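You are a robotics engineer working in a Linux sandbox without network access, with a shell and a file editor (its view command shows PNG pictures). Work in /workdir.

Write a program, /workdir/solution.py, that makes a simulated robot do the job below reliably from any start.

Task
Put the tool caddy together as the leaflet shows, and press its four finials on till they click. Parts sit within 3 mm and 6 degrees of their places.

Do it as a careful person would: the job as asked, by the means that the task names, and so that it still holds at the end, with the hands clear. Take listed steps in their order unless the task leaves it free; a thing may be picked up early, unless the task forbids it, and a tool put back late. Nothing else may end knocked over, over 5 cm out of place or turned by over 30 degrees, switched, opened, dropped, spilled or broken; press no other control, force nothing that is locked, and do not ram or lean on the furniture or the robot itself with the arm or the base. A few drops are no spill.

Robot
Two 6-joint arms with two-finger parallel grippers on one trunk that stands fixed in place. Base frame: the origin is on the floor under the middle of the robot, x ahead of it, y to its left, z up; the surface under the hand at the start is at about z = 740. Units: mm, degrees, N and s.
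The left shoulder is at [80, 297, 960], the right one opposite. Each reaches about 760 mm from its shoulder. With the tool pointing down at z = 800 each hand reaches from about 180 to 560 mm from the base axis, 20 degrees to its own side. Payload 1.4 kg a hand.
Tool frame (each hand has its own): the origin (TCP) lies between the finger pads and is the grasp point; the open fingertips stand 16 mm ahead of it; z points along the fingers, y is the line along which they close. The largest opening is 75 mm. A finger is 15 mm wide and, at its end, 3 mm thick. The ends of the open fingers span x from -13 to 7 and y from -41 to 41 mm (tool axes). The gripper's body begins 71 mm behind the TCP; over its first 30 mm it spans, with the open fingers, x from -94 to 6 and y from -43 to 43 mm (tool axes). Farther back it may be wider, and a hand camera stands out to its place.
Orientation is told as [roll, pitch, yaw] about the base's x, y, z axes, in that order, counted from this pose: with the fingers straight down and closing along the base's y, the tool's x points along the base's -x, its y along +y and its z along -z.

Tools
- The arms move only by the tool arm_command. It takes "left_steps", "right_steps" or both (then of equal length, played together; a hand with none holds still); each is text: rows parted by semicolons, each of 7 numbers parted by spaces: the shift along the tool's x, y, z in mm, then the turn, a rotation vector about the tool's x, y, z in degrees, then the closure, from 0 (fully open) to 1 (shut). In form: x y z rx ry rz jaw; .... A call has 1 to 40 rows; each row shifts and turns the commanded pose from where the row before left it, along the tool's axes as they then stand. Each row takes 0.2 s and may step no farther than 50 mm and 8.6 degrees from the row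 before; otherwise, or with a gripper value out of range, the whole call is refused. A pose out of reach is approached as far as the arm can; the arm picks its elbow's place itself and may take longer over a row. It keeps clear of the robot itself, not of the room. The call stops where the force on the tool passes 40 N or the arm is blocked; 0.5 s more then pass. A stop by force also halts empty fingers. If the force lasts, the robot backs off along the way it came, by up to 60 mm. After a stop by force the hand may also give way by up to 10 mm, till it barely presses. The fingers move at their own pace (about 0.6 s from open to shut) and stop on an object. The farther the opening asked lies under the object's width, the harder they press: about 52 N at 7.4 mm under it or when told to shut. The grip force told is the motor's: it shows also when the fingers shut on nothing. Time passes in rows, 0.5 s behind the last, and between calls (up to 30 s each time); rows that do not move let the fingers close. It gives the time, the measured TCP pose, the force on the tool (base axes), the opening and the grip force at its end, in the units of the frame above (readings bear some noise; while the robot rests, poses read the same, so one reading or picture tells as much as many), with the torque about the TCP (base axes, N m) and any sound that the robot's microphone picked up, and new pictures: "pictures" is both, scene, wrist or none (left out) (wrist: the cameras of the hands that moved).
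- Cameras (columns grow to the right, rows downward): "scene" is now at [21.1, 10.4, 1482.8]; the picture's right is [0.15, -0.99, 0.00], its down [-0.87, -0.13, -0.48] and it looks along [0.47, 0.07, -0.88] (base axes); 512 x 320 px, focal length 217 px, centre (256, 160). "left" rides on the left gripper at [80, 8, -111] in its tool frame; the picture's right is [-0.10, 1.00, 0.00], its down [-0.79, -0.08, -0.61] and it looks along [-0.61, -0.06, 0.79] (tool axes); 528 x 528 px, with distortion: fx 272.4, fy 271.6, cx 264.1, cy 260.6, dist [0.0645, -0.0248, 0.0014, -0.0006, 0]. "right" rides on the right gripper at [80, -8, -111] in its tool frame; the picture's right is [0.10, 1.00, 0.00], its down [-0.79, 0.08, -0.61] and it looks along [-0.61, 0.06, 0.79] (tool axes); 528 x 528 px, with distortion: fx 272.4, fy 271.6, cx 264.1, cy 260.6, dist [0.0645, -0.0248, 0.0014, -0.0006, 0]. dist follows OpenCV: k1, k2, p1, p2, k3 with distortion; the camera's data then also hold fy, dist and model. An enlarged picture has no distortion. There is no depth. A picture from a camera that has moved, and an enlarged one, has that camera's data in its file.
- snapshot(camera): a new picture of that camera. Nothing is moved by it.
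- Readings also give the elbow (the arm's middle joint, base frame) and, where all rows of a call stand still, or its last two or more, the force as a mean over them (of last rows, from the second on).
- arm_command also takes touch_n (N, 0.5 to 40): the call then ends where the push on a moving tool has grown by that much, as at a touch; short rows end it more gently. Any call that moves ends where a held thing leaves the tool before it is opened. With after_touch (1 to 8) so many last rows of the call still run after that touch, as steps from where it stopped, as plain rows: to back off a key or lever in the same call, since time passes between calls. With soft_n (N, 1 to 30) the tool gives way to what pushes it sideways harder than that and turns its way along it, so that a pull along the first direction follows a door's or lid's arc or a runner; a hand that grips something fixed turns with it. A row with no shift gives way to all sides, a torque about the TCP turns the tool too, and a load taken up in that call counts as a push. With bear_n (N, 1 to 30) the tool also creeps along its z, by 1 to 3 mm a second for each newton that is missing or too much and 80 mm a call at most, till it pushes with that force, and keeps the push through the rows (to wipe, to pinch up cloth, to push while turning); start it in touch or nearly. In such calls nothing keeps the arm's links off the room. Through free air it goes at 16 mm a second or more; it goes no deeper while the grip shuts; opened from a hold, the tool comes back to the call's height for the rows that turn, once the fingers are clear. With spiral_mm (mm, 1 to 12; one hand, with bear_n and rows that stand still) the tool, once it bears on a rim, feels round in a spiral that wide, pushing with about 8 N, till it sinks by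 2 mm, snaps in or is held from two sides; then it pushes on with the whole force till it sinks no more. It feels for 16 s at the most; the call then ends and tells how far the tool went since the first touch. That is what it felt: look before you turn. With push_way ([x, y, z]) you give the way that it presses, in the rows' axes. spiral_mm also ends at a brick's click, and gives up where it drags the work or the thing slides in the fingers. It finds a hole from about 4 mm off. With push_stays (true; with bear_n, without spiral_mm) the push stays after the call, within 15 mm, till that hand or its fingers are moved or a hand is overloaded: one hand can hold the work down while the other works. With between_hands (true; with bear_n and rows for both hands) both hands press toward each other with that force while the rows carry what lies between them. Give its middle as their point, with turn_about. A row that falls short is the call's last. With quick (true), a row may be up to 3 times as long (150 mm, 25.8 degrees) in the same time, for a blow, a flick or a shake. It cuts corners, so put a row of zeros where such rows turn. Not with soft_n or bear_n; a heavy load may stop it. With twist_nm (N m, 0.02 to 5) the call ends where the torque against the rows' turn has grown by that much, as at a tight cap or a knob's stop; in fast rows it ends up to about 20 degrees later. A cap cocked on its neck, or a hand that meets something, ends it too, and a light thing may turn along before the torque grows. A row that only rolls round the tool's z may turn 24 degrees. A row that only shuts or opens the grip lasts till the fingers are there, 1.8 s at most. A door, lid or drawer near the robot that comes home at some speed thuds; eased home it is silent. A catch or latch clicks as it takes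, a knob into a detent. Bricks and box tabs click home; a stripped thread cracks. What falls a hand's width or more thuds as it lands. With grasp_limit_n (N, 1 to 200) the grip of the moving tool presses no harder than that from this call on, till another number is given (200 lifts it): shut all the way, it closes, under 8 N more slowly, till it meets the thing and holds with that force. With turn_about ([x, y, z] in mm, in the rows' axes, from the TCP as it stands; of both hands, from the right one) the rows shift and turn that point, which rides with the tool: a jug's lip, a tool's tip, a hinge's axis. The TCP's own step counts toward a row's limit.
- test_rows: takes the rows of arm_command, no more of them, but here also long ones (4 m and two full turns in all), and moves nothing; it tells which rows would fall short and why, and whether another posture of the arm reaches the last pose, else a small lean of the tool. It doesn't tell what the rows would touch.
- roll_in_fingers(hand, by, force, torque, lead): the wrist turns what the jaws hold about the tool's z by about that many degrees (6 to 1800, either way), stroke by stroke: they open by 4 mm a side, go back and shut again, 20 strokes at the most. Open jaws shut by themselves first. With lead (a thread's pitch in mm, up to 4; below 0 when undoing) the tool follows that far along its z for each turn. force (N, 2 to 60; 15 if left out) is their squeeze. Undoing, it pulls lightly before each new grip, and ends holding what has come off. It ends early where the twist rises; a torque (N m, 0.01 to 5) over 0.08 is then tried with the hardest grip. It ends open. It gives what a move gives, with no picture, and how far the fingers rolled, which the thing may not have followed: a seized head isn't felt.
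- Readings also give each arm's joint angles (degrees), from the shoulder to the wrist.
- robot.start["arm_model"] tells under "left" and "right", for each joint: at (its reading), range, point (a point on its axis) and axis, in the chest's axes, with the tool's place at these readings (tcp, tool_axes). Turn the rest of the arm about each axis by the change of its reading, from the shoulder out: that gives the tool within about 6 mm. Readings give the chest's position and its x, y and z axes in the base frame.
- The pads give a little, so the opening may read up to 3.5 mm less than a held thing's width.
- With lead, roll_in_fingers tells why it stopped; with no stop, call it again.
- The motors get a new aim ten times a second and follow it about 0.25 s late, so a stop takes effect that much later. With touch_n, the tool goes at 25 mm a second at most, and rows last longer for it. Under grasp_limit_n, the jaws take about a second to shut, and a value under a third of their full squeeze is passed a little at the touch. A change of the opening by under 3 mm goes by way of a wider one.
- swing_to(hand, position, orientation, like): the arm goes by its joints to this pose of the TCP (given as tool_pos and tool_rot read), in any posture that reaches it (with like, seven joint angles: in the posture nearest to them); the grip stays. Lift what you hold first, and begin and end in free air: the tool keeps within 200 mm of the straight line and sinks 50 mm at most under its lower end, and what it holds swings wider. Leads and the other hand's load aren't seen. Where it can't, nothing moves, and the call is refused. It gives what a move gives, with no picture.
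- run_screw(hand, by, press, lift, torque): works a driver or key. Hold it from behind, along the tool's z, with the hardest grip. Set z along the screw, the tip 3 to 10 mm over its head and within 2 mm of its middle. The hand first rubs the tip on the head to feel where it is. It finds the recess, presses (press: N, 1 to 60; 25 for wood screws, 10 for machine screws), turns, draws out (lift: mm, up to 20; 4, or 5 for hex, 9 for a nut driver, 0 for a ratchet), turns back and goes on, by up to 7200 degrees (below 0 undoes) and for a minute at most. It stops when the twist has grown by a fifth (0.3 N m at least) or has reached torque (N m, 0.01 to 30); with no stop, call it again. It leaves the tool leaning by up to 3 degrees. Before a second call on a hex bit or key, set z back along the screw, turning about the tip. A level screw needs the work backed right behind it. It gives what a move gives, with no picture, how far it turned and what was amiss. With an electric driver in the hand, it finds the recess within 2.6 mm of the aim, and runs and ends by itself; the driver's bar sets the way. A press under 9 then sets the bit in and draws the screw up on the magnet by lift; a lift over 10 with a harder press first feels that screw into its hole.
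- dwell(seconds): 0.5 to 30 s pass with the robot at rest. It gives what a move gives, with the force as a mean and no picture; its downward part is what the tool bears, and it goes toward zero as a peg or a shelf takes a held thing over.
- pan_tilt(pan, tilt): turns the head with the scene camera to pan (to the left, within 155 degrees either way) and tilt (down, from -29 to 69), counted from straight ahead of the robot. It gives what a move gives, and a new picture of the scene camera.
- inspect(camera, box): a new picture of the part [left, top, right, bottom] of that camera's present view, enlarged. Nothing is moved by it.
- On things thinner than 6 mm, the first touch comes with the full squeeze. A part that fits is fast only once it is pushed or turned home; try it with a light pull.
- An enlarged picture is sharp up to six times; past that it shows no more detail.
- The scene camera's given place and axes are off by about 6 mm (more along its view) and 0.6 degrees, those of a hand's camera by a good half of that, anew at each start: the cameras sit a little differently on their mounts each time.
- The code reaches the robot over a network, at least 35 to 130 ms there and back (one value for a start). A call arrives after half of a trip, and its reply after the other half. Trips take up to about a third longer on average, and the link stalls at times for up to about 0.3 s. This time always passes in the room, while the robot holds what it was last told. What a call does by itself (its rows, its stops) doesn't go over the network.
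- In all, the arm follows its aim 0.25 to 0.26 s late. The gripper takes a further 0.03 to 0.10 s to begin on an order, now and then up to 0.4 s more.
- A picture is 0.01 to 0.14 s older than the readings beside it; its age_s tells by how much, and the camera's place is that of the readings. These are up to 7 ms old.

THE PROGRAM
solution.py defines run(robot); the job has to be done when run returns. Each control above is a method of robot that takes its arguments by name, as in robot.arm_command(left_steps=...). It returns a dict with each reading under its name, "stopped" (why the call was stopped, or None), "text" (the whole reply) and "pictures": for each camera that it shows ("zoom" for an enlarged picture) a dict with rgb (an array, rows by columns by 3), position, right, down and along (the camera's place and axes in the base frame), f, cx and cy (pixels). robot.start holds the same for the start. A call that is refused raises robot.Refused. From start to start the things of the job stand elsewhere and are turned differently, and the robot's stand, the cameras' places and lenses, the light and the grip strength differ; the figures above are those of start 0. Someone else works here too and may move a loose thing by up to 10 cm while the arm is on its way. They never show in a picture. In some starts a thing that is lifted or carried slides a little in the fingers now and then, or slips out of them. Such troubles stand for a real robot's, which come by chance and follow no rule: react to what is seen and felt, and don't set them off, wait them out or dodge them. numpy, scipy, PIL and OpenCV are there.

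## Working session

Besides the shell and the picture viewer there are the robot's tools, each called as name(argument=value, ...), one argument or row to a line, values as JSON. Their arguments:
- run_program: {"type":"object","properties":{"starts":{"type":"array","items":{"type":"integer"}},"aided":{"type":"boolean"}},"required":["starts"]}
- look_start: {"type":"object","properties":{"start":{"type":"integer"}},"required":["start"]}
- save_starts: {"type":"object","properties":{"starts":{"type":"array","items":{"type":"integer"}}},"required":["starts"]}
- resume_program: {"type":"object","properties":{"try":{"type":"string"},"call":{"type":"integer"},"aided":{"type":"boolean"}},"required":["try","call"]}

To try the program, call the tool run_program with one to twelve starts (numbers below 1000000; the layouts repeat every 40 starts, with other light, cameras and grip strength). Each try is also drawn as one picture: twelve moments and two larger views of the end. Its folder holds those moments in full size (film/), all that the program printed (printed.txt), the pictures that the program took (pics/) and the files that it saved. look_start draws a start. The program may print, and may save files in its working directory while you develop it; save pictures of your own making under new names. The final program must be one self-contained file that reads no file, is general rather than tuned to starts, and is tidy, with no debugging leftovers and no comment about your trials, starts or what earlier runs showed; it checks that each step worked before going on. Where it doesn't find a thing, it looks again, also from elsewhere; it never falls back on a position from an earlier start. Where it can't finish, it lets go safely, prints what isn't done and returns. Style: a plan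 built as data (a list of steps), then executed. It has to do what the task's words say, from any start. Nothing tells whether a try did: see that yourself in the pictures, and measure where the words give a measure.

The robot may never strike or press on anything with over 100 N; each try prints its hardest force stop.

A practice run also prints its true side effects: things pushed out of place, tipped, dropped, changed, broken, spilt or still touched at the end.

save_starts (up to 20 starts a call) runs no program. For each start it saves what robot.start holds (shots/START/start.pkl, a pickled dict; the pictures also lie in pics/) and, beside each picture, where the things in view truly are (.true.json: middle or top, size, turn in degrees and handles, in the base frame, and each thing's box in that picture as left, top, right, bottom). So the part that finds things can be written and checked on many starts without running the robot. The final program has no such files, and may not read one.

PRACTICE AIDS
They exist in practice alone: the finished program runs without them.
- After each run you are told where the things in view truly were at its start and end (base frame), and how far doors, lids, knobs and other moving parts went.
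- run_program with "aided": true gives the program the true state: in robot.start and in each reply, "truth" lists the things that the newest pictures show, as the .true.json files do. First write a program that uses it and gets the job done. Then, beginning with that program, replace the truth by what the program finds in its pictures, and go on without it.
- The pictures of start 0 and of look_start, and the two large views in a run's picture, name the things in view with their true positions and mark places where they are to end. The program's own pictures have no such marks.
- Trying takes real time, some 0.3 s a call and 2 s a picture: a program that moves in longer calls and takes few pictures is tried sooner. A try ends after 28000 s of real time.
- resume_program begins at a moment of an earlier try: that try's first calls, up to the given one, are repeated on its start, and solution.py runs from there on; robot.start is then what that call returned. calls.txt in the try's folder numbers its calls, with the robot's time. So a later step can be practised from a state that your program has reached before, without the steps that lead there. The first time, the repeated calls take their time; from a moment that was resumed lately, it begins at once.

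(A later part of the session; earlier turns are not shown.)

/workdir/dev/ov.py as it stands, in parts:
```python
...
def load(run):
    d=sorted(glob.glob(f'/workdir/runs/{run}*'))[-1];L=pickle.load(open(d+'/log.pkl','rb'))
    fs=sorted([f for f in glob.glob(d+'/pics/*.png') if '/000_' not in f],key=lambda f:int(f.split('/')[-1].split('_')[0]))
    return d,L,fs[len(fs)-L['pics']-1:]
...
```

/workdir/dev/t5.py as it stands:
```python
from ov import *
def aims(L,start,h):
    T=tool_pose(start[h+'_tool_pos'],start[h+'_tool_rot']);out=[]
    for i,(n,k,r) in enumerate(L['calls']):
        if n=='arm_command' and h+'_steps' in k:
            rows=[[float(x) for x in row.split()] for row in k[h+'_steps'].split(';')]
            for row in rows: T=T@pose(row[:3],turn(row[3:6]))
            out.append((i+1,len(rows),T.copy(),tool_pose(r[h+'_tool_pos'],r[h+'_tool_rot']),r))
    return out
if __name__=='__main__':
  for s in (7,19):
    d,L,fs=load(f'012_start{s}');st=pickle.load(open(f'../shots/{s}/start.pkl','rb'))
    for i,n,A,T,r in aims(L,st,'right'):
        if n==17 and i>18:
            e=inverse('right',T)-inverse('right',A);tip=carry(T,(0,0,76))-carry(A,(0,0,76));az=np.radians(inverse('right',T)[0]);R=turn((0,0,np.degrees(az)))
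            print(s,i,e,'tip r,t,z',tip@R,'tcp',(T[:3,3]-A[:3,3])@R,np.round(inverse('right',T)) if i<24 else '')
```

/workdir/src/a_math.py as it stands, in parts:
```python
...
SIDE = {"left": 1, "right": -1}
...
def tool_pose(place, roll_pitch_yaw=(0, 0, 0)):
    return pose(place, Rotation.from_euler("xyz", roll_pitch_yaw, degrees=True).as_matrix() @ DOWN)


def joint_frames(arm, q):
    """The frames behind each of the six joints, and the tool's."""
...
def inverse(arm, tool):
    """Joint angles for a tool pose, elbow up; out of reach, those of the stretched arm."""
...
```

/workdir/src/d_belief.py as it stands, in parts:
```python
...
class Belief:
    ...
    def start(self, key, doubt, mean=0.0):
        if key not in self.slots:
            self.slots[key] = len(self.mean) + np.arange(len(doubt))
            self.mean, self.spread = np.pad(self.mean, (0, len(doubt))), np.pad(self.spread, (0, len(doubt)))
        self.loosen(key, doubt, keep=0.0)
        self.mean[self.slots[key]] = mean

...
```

```bash
cd /workdir/dev; cat > t4.py <<'E'
from t5 import *
def jac(h,q):
    F=joint_frames(h,q);s=SIDE[h]
    ax=[F[0][:3,2]*-s,F[1][:3,1],F[2][:3,1],F[3][:3,1],F[4][:3,0]*s,F[5][:3,2]*s]
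    return np.array([np.r_[np.cross(a,F[-1][:3,3]-F[j][:3,3])/1000,a] for j,a in enumerate(ax)])
def show(name,rows):
    X=[];Y=[]
    for h,cmd,L in rows:
        q=inverse(h,tool_pose(L[h+'_tool_pos'],L[h+'_tool_rot']));X.append(np.r_[inverse(h,cmd)-q,1])
        Y.append(jac(h,q)@np.r_[L.get(h+'_mean force',L[h+'_ft_force']),L[h+'_ft_torque']])
    X=np.array(X);Y=np.array(Y);print(name,len(X));C=np.linalg.lstsq(X,Y,rcond=None)[0];print(C.T,(Y-X@C).std(0))
d,L,fs=load('013_start19');st=pickle.load(open('../shots/19/start.pkl','rb'))
show('19',[('left',A,r) for i,n,A,T,r in aims(L,st,'left')[3:]])
d,L,fs=load('012_start7');st=pickle.load(open('../shots/7/start.pkl','rb'))
show('7',[('right',A,r) for i,n,A,T,r in aims(L,st,'right')[:-5]])
show('e4',[(n,c,L) for t,n,c,L,p in pickle.load(open(f'../runs/008_start0/e4.pkl','rb')) if n=='left'])
E
python t4.py
```

```text
19 117
[[-0.08  0.09 -0.01 -0.07 -0.1  -0.03 -0.02]
 [ 0.29 -0.06 -0.45 -0.28  0.26 -0.01 -0.15]
 [ 0.78  0.56 -0.81 -0.77  0.67 -0.15 -0.41]
 [ 0.52  0.54 -0.43 -0.53  0.41 -0.15 -0.27]
 [ 0.08 -0.04 -0.02  0.02 -0.    0.04  0.01]
 [-0.04 -0.02  0.01 -0.01 -0.05 -0.04  0.01]] [0.16 0.25 0.5  0.3  0.08 0.03]
7 42
[[-0.03  0.09  0.19  0.26 -0.21  0.16  0.04]
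 [ 0.14 -0.56 -0.52 -0.12  0.03  0.13 -0.28]
 [-0.3  -0.18 -1.31 -0.88  0.14  0.12 -0.61]
 [-0.41  0.18 -0.93 -0.83  0.15  0.05 -0.41]
 [-0.01 -0.04 -0.12 -0.15  0.01 -0.01 -0.02]
 [-0.07  0.02  0.06  0.1   0.01 -0.07  0.04]] [0.1  0.4  0.44 0.21 0.05 0.03]
e4 72
[[-0.42  0.03  0.11  0.03 -0.01  0.06 -0.02]
 [-0.1   0.3  -0.42 -0.24  0.5   0.06  0.09]
 [ 0.15  0.97 -0.53 -0.38  0.76  0.08  0.13]
 [ 0.19  1.01 -0.07 -0.17  0.56  0.09  0.15]
 [ 0.23 -0.   -0.06  0.01 -0.13  0.01  0.  ]
 [-0.15 -0.06 -0.05 -0.14  0.22 -0.13 -0.04]] [0.17 0.36 0.54 0.42 0.06 0.05]
```

```bash
cd /workdir && ls && ls src dev && wc -l src/* dev/* && cat build.sh && cat src/a_math.py src/b_shapes.py
```

```text
__pycache__
build.sh
dev
lay.py
pics
runs
shots
solution.py
src
start0
dev:
armerr.pkl
e1.py
e2.py
e3.py
e4.py
e5.py
e6.py
e7.py
e8.py
kin_probe.py
lib.py
mont.py
mount.pkl
ov.py
parts.pkl
spy.py
t.py
t2.py
t3.py
t4.py
t5.py
t6.py
t7.py
t8.py
xlib.py

src:
a_math.py
b_shapes.py
c_vision.py
d_belief.py
e_arm.py
      108 src/a_math.py
      151 src/b_shapes.py
      240 src/c_vision.py
      100 src/d_belief.py
      115 src/e_arm.py
      470 dev/armerr.pkl
       19 dev/e1.py
       28 dev/e2.py
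       14 dev/e3.py
       31 dev/e4.py
       41 dev/e5.py
       66 dev/e6.py
       26 dev/e7.py
       20 dev/e8.py
       23 dev/kin_probe.py
       45 dev/lib.py
       10 dev/mont.py
        0 dev/mount.pkl
       20 dev/ov.py
   711350 dev/parts.pkl
       39 dev/spy.py
       26 dev/t.py
       11 dev/t2.py
       29 dev/t3.py
       16 dev/t4.py
       16 dev/t5.py
       11 dev/t6.py
       31 dev/t7.py
       15 dev/t8.py
       51 dev/xlib.py
   713122 total
#!/bin/bash
# build.sh final | dev | <experiment file>
cd /workdir
join() { for f in "$@"; do cat $f; echo; echo; done; }
case $1 in
 final) join src/[a-z]_*.py | sed -e :a -e '/^\n*$/{$d;N;ba' -e '}' > solution.py;;
 dev) join src/[a-z]_*.py dev/spy.py > solution.py;;
 *) join src/[a-y]_*.py $1 dev/spy.py > solution.py;;
esac
python -m py_compile solution.py && wc -l solution.py
import functools
import itertools

import cv2
import numpy as np
from scipy.spatial import ConvexHull, cKDTree
from scipy.spatial.transform import Rotation

# ----------------------------------------------------------------------------
# Poses (4 x 4, mm and degrees) and the arm's kinematics
# ----------------------------------------------------------------------------

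TABLE_Z = 740.0
DOWN = np.diag([-1.0, 1.0, -1.0])
SIDE = {"left": 1, "right": -1}
JOINT_LOW = np.array([-148.0, -88.0, 20.0, -88.0, 2.0, -118.0])
JOINT_HIGH = np.array([173.0, 118.0, 175.0, 88.0, 178.0, 118.0])
UPPER_ARM, FOREARM, WRIST_LINK = 264.0, np.array([245.0, 0.0, 60.0]), 74.0
TCP_FROM_WRIST = np.array([44.0, 0.0, 166.3])
inv = np.linalg.inv
norm = np.linalg.norm


def turn(vector):
    return cv2.Rodrigues(np.radians(np.asarray(vector, float)))[0]


def turn_of(matrix):
    return Rotation.from_matrix(matrix[:3, :3]).as_rotvec(degrees=True)


def pose(place=(0, 0, 0), axes=np.eye(3)):
    result = np.eye(4)
    result[:3, :3], result[:3, 3] = axes, place
    return result


def shift(x=0.0, y=0.0, z=0.0):
    return pose((x, y, z))


def flat(x, y, z, yaw):
    return pose((x, y, z), turn((0, 0, yaw)))


def spin(x=0.0, y=0.0, z=0.0):
    return pose(axes=turn((x, y, z)))


def yaw_of(frame):
    return np.degrees(np.arctan2(frame[1, 0] - frame[0, 1], frame[0, 0] + frame[1, 1]))


def tilt_of(frame):
    return np.degrees(np.arccos(np.clip(frame[2, 2], -1, 1)))


def wrap(angle, period=360.0):
    return (angle + period / 2) % period - period / 2


def carry(frame, points):
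    return np.asarray(points, float) @ frame[:3, :3].T + frame[:3, 3]


def blend(start, end, share):
    twist = turn_of(start[:3, :3].T @ end[:3, :3])
    return pose(start[:3, 3] + share * (end[:3, 3] - start[:3, 3]), start[:3, :3] @ turn(share * twist))


def tool_pose(place, roll_pitch_yaw=(0, 0, 0)):
    return pose(place, Rotation.from_euler("xyz", roll_pitch_yaw, degrees=True).as_matrix() @ DOWN)


def joint_frames(arm, q):
    """The frames behind each of the six joints, and the tool's."""
    s = SIDE[arm]
    links = [pose((60, 300 * s, 960), turn((0, 0, -s * q[0]))), pose((20, 0, 0), turn((0, q[1], 0))),
             pose((0, 0, UPPER_ARM), turn((0, q[2] - 90, 0))), pose(FOREARM, turn((0, q[3] - 90, 0))),
             pose((0, 0, -WRIST_LINK), turn((s * (q[4] - 90), 0, 0))), spin(z=s * q[5]),
             pose(DOWN @ TCP_FROM_WRIST, DOWN)]
    return list(itertools.accumulate(links, np.matmul))


def forward(arm, q):
    return joint_frames(arm, q)[-1]


def inverse(arm, tool):
    """Joint angles for a tool pose, elbow up; out of reach, those of the stretched arm."""
    s = SIDE[arm]
    wrist = carry(tool, -TCP_FROM_WRIST) - (60, 300 * s, 960)
    azimuth = np.degrees(np.arctan2(wrist[1], wrist[0]))
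    axes = turn((0, 0, -azimuth)) @ tool[:3, :3] @ DOWN
    pitch, roll, yaw = np.degrees([np.arctan2(axes[0, 2], axes[2, 2]), -np.arcsin(np.clip(axes[1, 2], -1, 1)),
                                   np.arctan2(axes[1, 0], axes[1, 1])])
    out = np.hypot(*wrist[:2]) - 20 + WRIST_LINK * np.sin(np.radians(pitch))
    up = wrist[2] + WRIST_LINK * np.cos(np.radians(pitch))
    a, b, c = UPPER_ARM, norm(FOREARM), np.hypot(out, up)
    q2 = np.degrees(np.arctan2(out, up) - np.arccos(np.clip((a * a + c * c - b * b) / (2 * a * c), -1, 1)))
    q3 = np.degrees(np.arccos(np.clip((c * c - a * a - b * b) / (2 * a * b), -1, 1))
                    + np.arctan2(FOREARM[2], FOREARM[0]))
    return np.array([-s * azimuth, q2, q3, pitch + 180 - q2 - q3, 90 + s * roll, s * yaw])


def joint_room(q):
    """Degrees left to the nearest joint limit (the elbow's is where the arm is almost straight)."""
    return min((q - JOINT_LOW).min(), (JOINT_HIGH - q).min())
# ----------------------------------------------------------------------------
# The shapes of the parts
# ----------------------------------------------------------------------------

class Shape:
    """A rigid thing: convex blocks that hide what lies behind them, and edges to look for."""

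    def __init__(self, blocks, edges=(), rounds=(), halo=0.0):
        self.blocks = [np.array(block, float) for block in blocks]
        planes = [np.unique(ConvexHull(block).equations.round(6), axis=0) for block in self.blocks]
        most = max(map(len, planes))
        planes = np.array([p[np.arange(most) % len(p)] for p in planes])
        self.normals, self.offsets, self.halo = planes[..., :3], -planes[..., 3], halo
        self.edges = np.array(edges, float).reshape(-1, 2, 3)
        self.rounds = rounds
        self.corners = np.concatenate(self.blocks)
        self.middle = (self.corners.min(0) + self.corners.max(0)) / 2
        self.radius = norm(self.corners - self.middle, axis=1).max()
        self.wire = np.concatenate([np.linspace(a, b, int(norm(b - a) / 5) + 2) for a, b in self.edges] + self.blocks)

    def distance(self, points):
        """How far points (in the shape's own frame) lie outside it, at least."""
        return (np.einsum("bpk,nk->nbp", self.normals, points, optimize=True) - self.offsets).max(2).min(1)

    def edges_from(self, eye):
        """The straight edges, and the outlines of the turned pieces (lists of radius, height) seen from the eye."""
        edges = [self.edges]
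        for profile in self.rounds:
            points = turned(profile, 48)
            along = points.mean(0) - eye
            across = np.linalg.svd(along[None])[2][1:]
            outline = points[ConvexHull((points - eye) @ across.T / ((points - eye) @ along)[:, None]).vertices]
            kept = [outline[0]]
            for point in outline[1:]:
                if norm(point - kept[-1]) > profile[0][0] / 4:
                    kept.append(point)
            edges.append(loop(kept))
        return np.concatenate(edges)


def box(x0, x1, y0, y1, z0, z1):
    return list(itertools.product((x0, x1), (y0, y1), (z0, z1)))


def rectangle(x0, x1, y0, y1):
    return [(x0, y0), (x1, y0), (x1, y1), (x0, y1)]


def loop(points):
    return list(zip(points, list(points[1:]) + list(points[:1])))


def upright(outline, z0, z1):
    """The edges of an outline in x and y, drawn up along z."""
    low, high = ([(x, y, z) for x, y in outline] for z in (z0, z1))
    return loop(low) + loop(high) + list(zip(low, high))


def turned(profile, sides):
    angles = np.arange(sides) * 2 * np.pi / sides
    return np.array([(r * np.cos(a), r * np.sin(a), z) for r, z in profile for a in angles])


def make_base():
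    """Its origin is the middle of its top."""
    edges = upright(rectangle(-102, 102, -72, 72), -16, 0)
    for x, y in itertools.product((-POST_X, POST_X), (-POST_Y, POST_Y)):
        edges += loop([(a, b, 0) for a, b in rectangle(x - 7.5, x + 7.5, y - 7.5, y + 7.5)])
    for x in (-SLOT_X, SLOT_X):
        edges += loop([(a, b, 0) for a, b in rectangle(x - 3.75, x + 3.75, -50.75, 50.75)])
    return Shape([box(-102, 102, -72, 72, -16, 0)], edges)


def make_post(w=11, g=3.75, d=5, h=70, r=4, top=81, t=7, low=14):
    """Its origin is the middle of its shoulder; the grooves face +x and +y."""
    outline = [(-w, -w), (w, -w), (w, -g), (d, -g), (d, g), (w, g), (w, w), (g, w), (g, d), (-g, d), (-g, w), (-w, w)]
    dowel = [(r, h), (r, top - 1), (r - 1, top)]
    blocks = [box(-w, d, -w, d, 0, h), box(-w, w, -w, -g, 0, h), box(-w, -g, -w, w, 0, h), box(g, w, g, w, 0, h),
              turned(dowel, 8)]
    return Shape(blocks, upright(outline, 0, h), [dowel])


def make_board(outlines, pieces):
    """A 6 mm board from outlines and convex pieces in x and z; its origin is the middle of its lower edge."""
    edges = []
    for outline in outlines:
        front, back = ([(x, y, z) for x, z in outline] for y in (-3, 3))
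        steps = np.diff([outline[-1]] + outline + [outline[0]], axis=0)
        bends = wrap(np.diff(np.degrees(np.arctan2(steps[:, 1], steps[:, 0]))))
        edges += loop(front) + loop(back) + [(a, b) for a, b, bend in zip(front, back, bends) if abs(bend) > 60]
    return Shape([[(x, y, z) for x, z in piece for y in (-3, 3)] for piece in pieces], edges)


def mirrored(half):
    return half + [(-x, z) for x, z in half[::-1]]


def make_panel(half, height=70):
    return make_board([rectangle(-half, half, 0, height)], [rectangle(-half, half, 0, height)])


def make_divider(half=49.5, height=62, n=3.75, floor=31):
    return make_board([mirrored([(half, 0), (half, height), (n, height), (n, floor)])],
                      [rectangle(-half, -n, 0, height), rectangle(n, half, 0, height), rectangle(-n, n, 0, floor)])


def make_handle(half=79, z1=70, x2=58, z2=112, x3=50, z3=120, x4=40, top=122, n=3.75, nz=27, hx=28, h0=88, h1=108):
    rim = [(half, 0), (half, z1), (x2, z2), (x3, z3), (x4, top)]
    foot = [(SLOT_X - n, 0), (SLOT_X - n, nz), (SLOT_X + n, nz), (SLOT_X + n, 0)]
    r, middle = (h1 - h0) / 2, (h1 + h0) / 2
    hole = [(hx + r * np.sin(a), middle - r * np.cos(a)) for a in np.linspace(0, np.pi, 7)]
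    sides = [[(s * x, z) for x, z in rim[:4] + [(hx + r, z3), (hx + r, 0)]] for s in (1, -1)]
    return make_board([mirrored(foot + rim), mirrored(hole)],
                      sides + [rectangle(-hx - r, hx + r, nz, h0), rectangle(-x4, x4, h1, top),
                               rectangle(n - SLOT_X, SLOT_X - n, 0, nz)])


def make_rack(half_x, half_y):
    """Its origin is the middle of its top."""
    return Shape([box(-half_x, half_x, -half_y, half_y, -20, 0)],
                 upright(rectangle(-half_x, half_x, -half_y, half_y), -20, 0))


def make_finial():
    """Its origin is the middle of its foot."""
    profile = [(13, 0), (13, 8), (11, 16), (7, 22), (1, 25)]
    return Shape([turned(profile, 12)], (), [profile])


@functools.cache
def make_hand(opening, whole=False):
    """The gripper in the tool's frame; the whole of it has the wrist and the camera too."""
    tip = [(x, t, 16) for x in (5.5, -6.5) for t in (0, 3)]
    knee = [(x, t, -13) for x in (5.5, -33) for t in (0, 8)]
    heel = [(x, t, -44) for x in (0, -66) for t in (2, 28)]
    root = [(x, t, -71) for x in (0, -90) for t in (2, 32)]
    fingers = [[(x, s * (opening / 2 + t), z) for x, t, z in a + b]
               for s in (1, -1) for a, b in ((tip, knee), (knee, heel), (heel, root))]
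    rest = [box(-80, -8, -40, 40, -250, -101), box(-8, 110, -30, 30, -165, -100)] if whole else []
    return Shape(fingers + [box(-94, 6, -50, 50, -101, -64)] + rest, halo=1.5)


def make_open_fingers():
    """The edges of the open fingers that the hand's own camera sees."""
    lines = [[(5.23, 2.95, 14.78), (5.48, 7.84, -13.33), (-0.46, 27.95, -44.22)], [(5.23, -0.3, 15.18), (5.23, 3.25, 15.18)],
             [(-6.74, 0, 13.64), (-18.0, 0, 1.23), (-57.22, 3.3, -37.65)]]
    lines = [[(x, s * (37.5 + t), z) for x, t, z in line] for line in lines for s in (1, -1)]
    return Shape([box(-94, 6, -50, 50, -101, -64)], [pair for line in lines for pair in zip(line, line[1:])])


POST_X, POST_Y, SLOT_X = 83.0, 53.0, 28.0
```

```bash
cd /workdir && cat src/c_vision.py src/d_belief.py
```

```text
# ----------------------------------------------------------------------------
# Fitting the parts' edges to pictures
# ----------------------------------------------------------------------------

GAMMA = 1.9


class View:
    """One picture with its camera; `frame` is where the camera is believed to be."""

    def __init__(self, picture):
        self.rgb = picture["rgb"].astype(np.float32)
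        self.f = np.array([picture["f"], picture.get("fy", picture["f"])])
        self.centre = np.array([picture["cx"], picture["cy"]]) - 0.5
        self.dist = picture.get("dist")
        axes = np.array([picture["right"], picture["down"], picture["along"]]).T
        self.frame = pose(picture["position"], Rotation.from_matrix(axes).as_matrix())
        self.size = np.array(self.rgb.shape[1::-1])
        self.level = self.rgb / max(np.percentile(self.rgb.mean(2), 70), 30.0)
        self.light = cv2.GaussianBlur(self.level ** GAMMA, (0, 0), 0.6)
        self._strength = {}

    def pixels(self, points):
        local = (points - self.frame[:3, 3]) @ self.frame[:3, :3]
        xy = local[..., :2] / np.maximum(local[..., 2:], 1e-3)
        if self.dist is not None:
            k1, k2, p1, p2 = self.dist[:4]
            x, y = xy[..., 0], xy[..., 1]
            r2 = np.minimum(x * x + y * y, 2.5)
            grow = 1 + r2 * (k1 + k2 * r2)
            xy = np.stack([x * grow + 2 * p1 * x * y + p2 * (r2 + 2 * x * x),
                           y * grow + 2 * p2 * x * y + p1 * (r2 + 2 * y * y)], -1)
        return xy * self.f + self.centre

    def on_level(self, pixels, z):
        """Where the rays through these pixels meet the level plane at height z."""
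        xy = (np.asarray(pixels, float).reshape(-1, 2) - self.centre) / self.f
        if self.dist is not None:
            xy = cv2.undistortPoints(xy[:, None], np.eye(3), np.asarray(self.dist, float))[:, 0]
        rays = np.c_[xy, np.ones(len(xy))] @ self.frame[:3, :3].T
        return self.frame[:3, 3] + rays * ((z - self.frame[2, 3]) / np.minimum(rays[:, 2:], -1e-6))

    def inside(self, pixels, margin=3):
        return ((pixels >= margin) & (pixels <= self.size - 1 - margin)).all(-1)

    def colours(self, pixels):
        grid = np.ascontiguousarray(pixels.reshape(len(pixels), -1, 2), np.float32)
        found = cv2.remap(self.light, grid, None, cv2.INTER_CUBIC,
                          borderMode=cv2.BORDER_REPLICATE)
        return found.reshape(pixels.shape[:-1] + (-1,))

    def strength(self, spread):
        """For eight directions, how much of an edge there is within `spread` pixels."""
        if 0 not in self._strength:
            soft = cv2.GaussianBlur(np.sqrt(self.level) * 110, (0, 0), 0.9)
            gx, gy = (cv2.Sobel(soft, cv2.CV_32F, dx, 1 - dx, scale=0.125) for dx in (1, 0))
            xx, xy, yy = (gx * gx).sum(2), (gx * gy).sum(2), (gy * gy).sum(2)
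            maps = [np.sqrt(np.maximum(xx * c * c + 2 * xy * c * s + yy * s * s, 0))
                    for c, s in ((np.cos(a), np.sin(a)) for a in np.arange(8) * np.pi / 8)]
            maps = [np.maximum(maps[k] - 1.5 * maps[(k + 4) % 8], 0) ** 2 for k in range(8)]
            self._strength[0] = [(m / (m + 12.0)).astype(np.float32) for m in maps]
        if spread not in self._strength:
            disc = cv2.getStructuringElement(cv2.MORPH_ELLIPSE, (2 * int(spread / 2 + 0.5) + 1,) * 2)
            maps = np.array([cv2.GaussianBlur(cv2.dilate(m, disc), (0, 0), spread / 2) for m in self._strength[0]])
            maps[:, [0, -1]] = maps[:, :, [0, -1]] = 0.15
            self._strength[spread] = maps
        return self._strength[spread]


def hidden(eye, points, things, grow=-0.12):
    """Which points lie behind any of the things, each a (shape, pose), seen from the eye."""
    result = np.zeros(len(points), bool)
    for shape, frame in things:
        back = inv(frame)
        start, rays = carry(back, eye), (points - eye) @ frame[:3, :3]
        gap = shape.offsets + grow + shape.halo - shape.normals @ start
        rate = (rays @ shape.normals.reshape(-1, 3).T).reshape((len(points),) + gap.shape)
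        share = gap / np.where(np.abs(rate) < 1e-9, 1e-9, rate)
        enter = np.where(rate < 0, share, 0.0).max(2)
        leave = np.where(rate >= 0, share, 1.0).min(2)
        result |= (enter < np.minimum(leave, 1.0)).any(1)
    return result


def edge_samples(view, things, others, spacing=3.0):
    """Points on the visible edges of the things, with the edges' directions and pixel normals."""
    eye = view.frame[:3, 3]
    points, ways = [], []
    for shape, frame in things:
        ends = carry(frame, shape.edges_from(carry(inv(frame), eye)))
        span = ends[:, 1] - ends[:, 0]
        length = np.minimum(norm(np.diff(view.pixels(ends), axis=1)[:, 0], axis=1), 1500)
        count = np.maximum(((length - 3) / spacing).astype(int), length > 2.5)
        edge = np.repeat(np.arange(len(ends)), count)
        rank = np.arange(len(edge)) - np.repeat(np.cumsum(count) - count, count)
        share = 0.5 + (rank - (count[edge] - 1) / 2) * spacing / length[edge]
        points.append(ends[edge, 0] + span[edge] * share[:, None])
        ways.append(span[edge] / norm(span[edge], axis=1, keepdims=True))
    points, ways = np.concatenate(points), np.concatenate(ways)
    keep = view.inside(view.pixels(points), 4) & ((points - eye) @ view.frame[:3, 2] > 20)
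    points, ways = points[keep], ways[keep]
    keep = ~hidden(eye, points, list(things) + list(others))
    points, ways = points[keep], ways[keep]
    along = view.pixels(points + 0.1 * ways) - view.pixels(points)
    along /= np.maximum(norm(along, axis=1, keepdims=True), 1e-9)
    return points, along[:, ::-1] * (1, -1)


def freedom(frame, shifts, turns):
    """Motions along and about a frame's axes, by one standard deviation each, as columns (shift, turn)."""
    columns = [np.r_[frame[:3, k] * shifts[k], 0, 0, 0] for k in range(3) if shifts[k]]
    for k in range(3):
        if turns[k]:
            axis = frame[:3, k] * np.radians(turns[k])
            columns.append(np.r_[np.cross(frame[:3, 3], axis), axis])
    return np.array(columns).T


def motions(twists):
    """Rigid motions for rows of (shift, turn in radians) about the origin."""
    v, w = twists[:, :3], twists[:, 3:]
    angle = np.maximum(norm(w, axis=1, keepdims=True), 1e-9)
    result = np.tile(np.eye(4), (len(twists), 1, 1))
    result[:, :3, :3] = Rotation.from_rotvec(w).as_matrix()
    result[:, :3, 3] = (v + (1 - np.cos(angle)) / angle ** 2 * np.cross(w, v)
                        + (angle - np.sin(angle)) / angle ** 3 * np.cross(w, np.cross(w, v)))
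    return result


def pixel_rates(view, points, normals, basis):
    """Pixels across each edge for one unit of each free motion."""
    step = 1e-3 * (basis[:3].T[:, None] + np.cross(basis[3:].T[:, None], points))
    return ((view.pixels(points + step) - view.pixels(points)) * normals).sum(-1).T * 1e3


def edge_offsets(view, points, normals, reach):
    """How far off each point the picture shows an edge (sub-pixel), and how clear that edge is."""
    across = np.arange(-reach - 1.5, reach + 1.51, 0.5)
    centres = view.pixels(points)[:, None] + normals[:, None] * across[:, None]
    along = (normals[:, ::-1] * (1, -1))[:, None]
    profile = sum(view.colours(centres + k * along) for k in (-1.0, 0.0, 1.0)) / 3
    slope = norm(profile[:, 2:] - profile[:, :-2], axis=2)
    level = np.maximum(profile[:, 1:-1], 0.004) ** (1 / GAMMA)
    contrast = 110 * norm(level[:, 2:] - level[:, :-2], axis=2)
    across = across[2:-2]
    left, middle, right = slope[:, :-2], slope[:, 1:-1], slope[:, 2:]
    clear = contrast ** 2 / (contrast ** 2 + 6.0 ** 2)
    merit = ((middle >= left) & (middle > right)) * clear * contrast ** 0.25 / (1 + (across / (0.5 * reach)) ** 2)
    pick = np.arange(len(points)), merit.argmax(1)
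    bend = np.minimum(left[pick] - 2 * middle[pick] + right[pick], -1e-6)
    offset = across[pick[1]] + np.clip(0.25 * (left[pick] - right[pick]) / bend, -0.25, 0.25)
    return offset, clear[pick] * (merit[pick] > 0)


class Fit:
    """The motion that brings the things onto the pictures, how well they match then, and how sure it is."""

    def __init__(self, motion, score, count, basis, spread):
        self.motion, self.score, self.count, self.basis, self.spread = motion, score, count, basis, spread

    def doubt(self, point):
        """Standard deviations of a point's place along x, y and z."""
        rates = self.basis[:3].T + np.cross(self.basis[3:].T, point)
        return np.sqrt(np.diag(rates.T @ self.spread @ rates))


def refine(sights, things, basis, amounts, reaches=(4, 3, 2, 2)):
    """Robust least squares on the edges; sights are pairs of a view and what else may hide the things in it."""
    amounts = np.array(amounts, float)
    unit = np.eye(len(amounts))
    for reach in reaches:
        motion = motions((basis @ amounts)[None])[0]
        moved = [(shape, motion @ frame) for shape, frame in things]
        rates, offsets, weights = [], [], []
        for view, others in sights:
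            points, normals = edge_samples(view, moved, others)
            if len(points):
                offset, clear = edge_offsets(view, points, normals, reach)
                rates.append(pixel_rates(view, points, normals, basis))
                offsets.append(offset)
                weights.append(clear)
        if sum(map(len, offsets)) < 8:
            return Fit(np.eye(4), 0.0, 0, basis, unit)
        rates, offsets, clear = np.concatenate(rates), np.concatenate(offsets), np.concatenate(weights)
        step = np.zeros(len(amounts))
        for width in np.geomspace(reach / 2, max(reach / 6, 0.4), 6):
            weight = 2.0 * clear / (1 + ((offsets - rates @ step) / width) ** 2) ** 2
            information = rates.T @ (rates * weight[:, None]) + unit
            step = np.linalg.solve(information, rates.T @ (weight * offsets) - amounts)
        amounts = amounts + step
    score = float(np.mean(clear * np.exp(-0.5 * ((offsets - rates @ step) / 0.7) ** 2)))
    fit = Fit(motions((basis @ amounts)[None])[0], score, len(offsets), basis, inv(information))
    fit.amounts = amounts
    return fit


def fit_things(sights, things, basis, draws=3000, finalists=3):
    """Searches the free motions for the best match of the things' edges, coarse to fine."""
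    random = np.random.default_rng(0)
    samples, rates = [], []
    for view, others in sights:
        points, normals = edge_samples(view, things, others)
        if len(points):
            keep = random.permutation(len(points))[:160 // len(sights)]
            points, normals = points[keep], normals[keep]
            bins = np.round(np.arctan2(normals[:, 1], normals[:, 0]) / (np.pi / 8)).astype(int) % 8
            samples.append((view, points, bins))
            rates.append(pixel_rates(view, points, normals, basis))
    size = basis.shape[1]
    if sum(map(len, rates)) < 8:
        return Fit(np.eye(4), 0.0, 0, basis, np.eye(size))
    rates = np.concatenate(rates)
    power, modes = np.linalg.eigh(rates.T @ rates / len(rates))
    power = np.maximum(power, 1e-9)

    def merit(amounts, spread):
        moves, total = motions(amounts @ basis.T), 0.0
        for view, points, bins in samples:
            at = view.pixels(points @ moves[:, :3, :3].transpose(0, 2, 1) + moves[:, None, :3, 3])
            at = np.clip(np.round(at), 0, view.size - 1).astype(int)
            total = total + view.strength(spread)[bins, at[..., 1], at[..., 0]].sum(1)
        return total / len(rates) - 0.003 * (amounts ** 2).sum(1)

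    def best_apart(amounts, spread, count):
        amounts = amounts[np.argsort(-merit(amounts, spread))[:count * 25]]
        seen, chosen = amounts @ modes * np.sqrt(power), [0]
        for k in range(1, len(amounts)):
            if len(chosen) < count and norm(seen[chosen] - seen[k], axis=1).min() > spread:
                chosen.append(k)
        return amounts[chosen]

    spreads = [s for s in (12, 6, 3) if s < np.sqrt(power.max()) * 0.9] + [1.5]
    pool = np.vstack([np.zeros(size), random.normal(size=(draws, size)) * 1.2])
    for spread in spreads:
        for count, scale in ((30, 0.7), (10, 0.4)):
            pool = best_apart(pool, spread, count)
            jitter = random.normal(size=(count * 40, size)) / np.sqrt(2 + power / (scale * spread) ** 2) @ modes.T
            pool = np.vstack([pool, pool[np.arange(len(jitter)) % len(pool)] + jitter])
    fits = [refine(sights, things, basis, start) for start in best_apart(pool, 1.5, finalists)]
    return max(fits, key=lambda fit: fit.count and fit.score - 0.003 * (fit.amounts ** 2).sum())
# ----------------------------------------------------------------------------
# What is believed about the arms, the cameras and the things, and how firmly
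# ----------------------------------------------------------------------------

class Belief:
    """A Kalman filter over keyed blocks of numbers."""

    def __init__(self):
        self.slots, self.mean, self.spread = {}, np.zeros(0), np.zeros((0, 0))

    def __getitem__(self, key):
        return self.mean[self.slots[key]]

    def start(self, key, doubt, mean=0.0):
        if key not in self.slots:
            self.slots[key] = len(self.mean) + np.arange(len(doubt))
            self.mean, self.spread = np.pad(self.mean, (0, len(doubt))), np.pad(self.spread, (0, len(doubt)))
        self.loosen(key, doubt, keep=0.0)
        self.mean[self.slots[key]] = mean

    def loosen(self, key, doubt, keep=1.0):
        at = self.slots[key]
        keep = np.broadcast_to(keep, at.shape)
        self.mean[at] *= keep
        self.spread[at] *= keep[:, None]
        self.spread[:, at] *= keep
        self.spread[at, at] += np.square(doubt)

    def freedom(self, camera, body):
        """The motions that a body may have before a camera, and how the belief follows each of them."""
        at = np.concatenate([self.slots[key] for key in dict.fromkeys(camera.keys() + body.keys())])
        back, rates = inv(body.frame()) @ camera.frame(), []
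        for k in at:
            self.mean[k] += 0.01
            change = back @ inv(camera.frame()) @ body.frame()
            self.mean[k] -= 0.01
            rates.append(100 * np.r_[change[:3, 3], turn_of(change)])
        rates = np.array(rates)
        root = np.linalg.cholesky(rates.T @ self.spread[np.ix_(at, at)] @ rates + np.diag([0.04] * 3 + [0.02] * 3) ** 2)
        return freedom(body.frame(), (1, 1, 1), (1, 1, 1)) @ root, self.spread[:, at] @ rates @ inv(root).T

    def learn(self, gain, amounts, spread=None):
        self.mean += gain @ amounts
        if spread is not None:
            self.spread -= gain @ (np.eye(len(amounts)) - spread) @ gain.T


class Body:
    """A thing or a camera. It sits at `seat` on its holder, give or take a slack that the belief keeps."""

    def __init__(self, belief, name, shape=None):
        self.belief, self.name, self.shape, self.holder, self.seat = belief, name, shape, None, None

    def put(self, holder, seat, doubt):
        self.holder, self.seat = holder, seat
        self.belief.start(self, doubt)

    def loosen(self, doubt):
        self.belief.loosen(self, doubt)

    def local(self):
        slack = self.belief[self]
        return self.seat @ pose(slack[:3], turn(slack[3:]))

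    def frame(self):
        return self.holder.frame() @ self.local() if self.holder else self.local()

    def keys(self):
        return [self] + (self.holder.keys() if self.holder else [])

    def solid(self):
        return self.shape, self.frame()


def on_table(shift_mm, turn_deg):
    """The doubt about something that stands flat."""
    return shift_mm, shift_mm, 0, 0, 0, turn_deg


def observe(camera, views, body, others, along=(), least=0.5, doubt=None, draws=1500):
    """Fits a body (and what goes along with it) to a camera's views, and learns from the fit if it is good."""
    belief, before = body.belief, (body.belief.mean.copy(), body.belief.spread.copy())
    if doubt is not None:
        body.loosen(doubt)
    for first in (True, False):
        for view in views:
            view.frame = camera.frame()
        sights = [(view, [other.solid() for other in others]) for view in views]
        things = [thing.solid() for thing in (body, *along)]
        basis, gain = belief.freedom(camera, body)
        fit = fit_things(sights, things, basis, draws) if first else refine(sights, things, basis, np.zeros(6), (2, 2))
        if fit.score < least:
            belief.mean, belief.spread = before
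            break
        corners = carry(body.frame(), body.shape.corners)
        small = norm(carry(fit.motion, corners) - corners, axis=1).max() < 2.5
        belief.learn(gain, fit.amounts, fit.spread if small or not first else None)
        if small:
            break
    return fit
```

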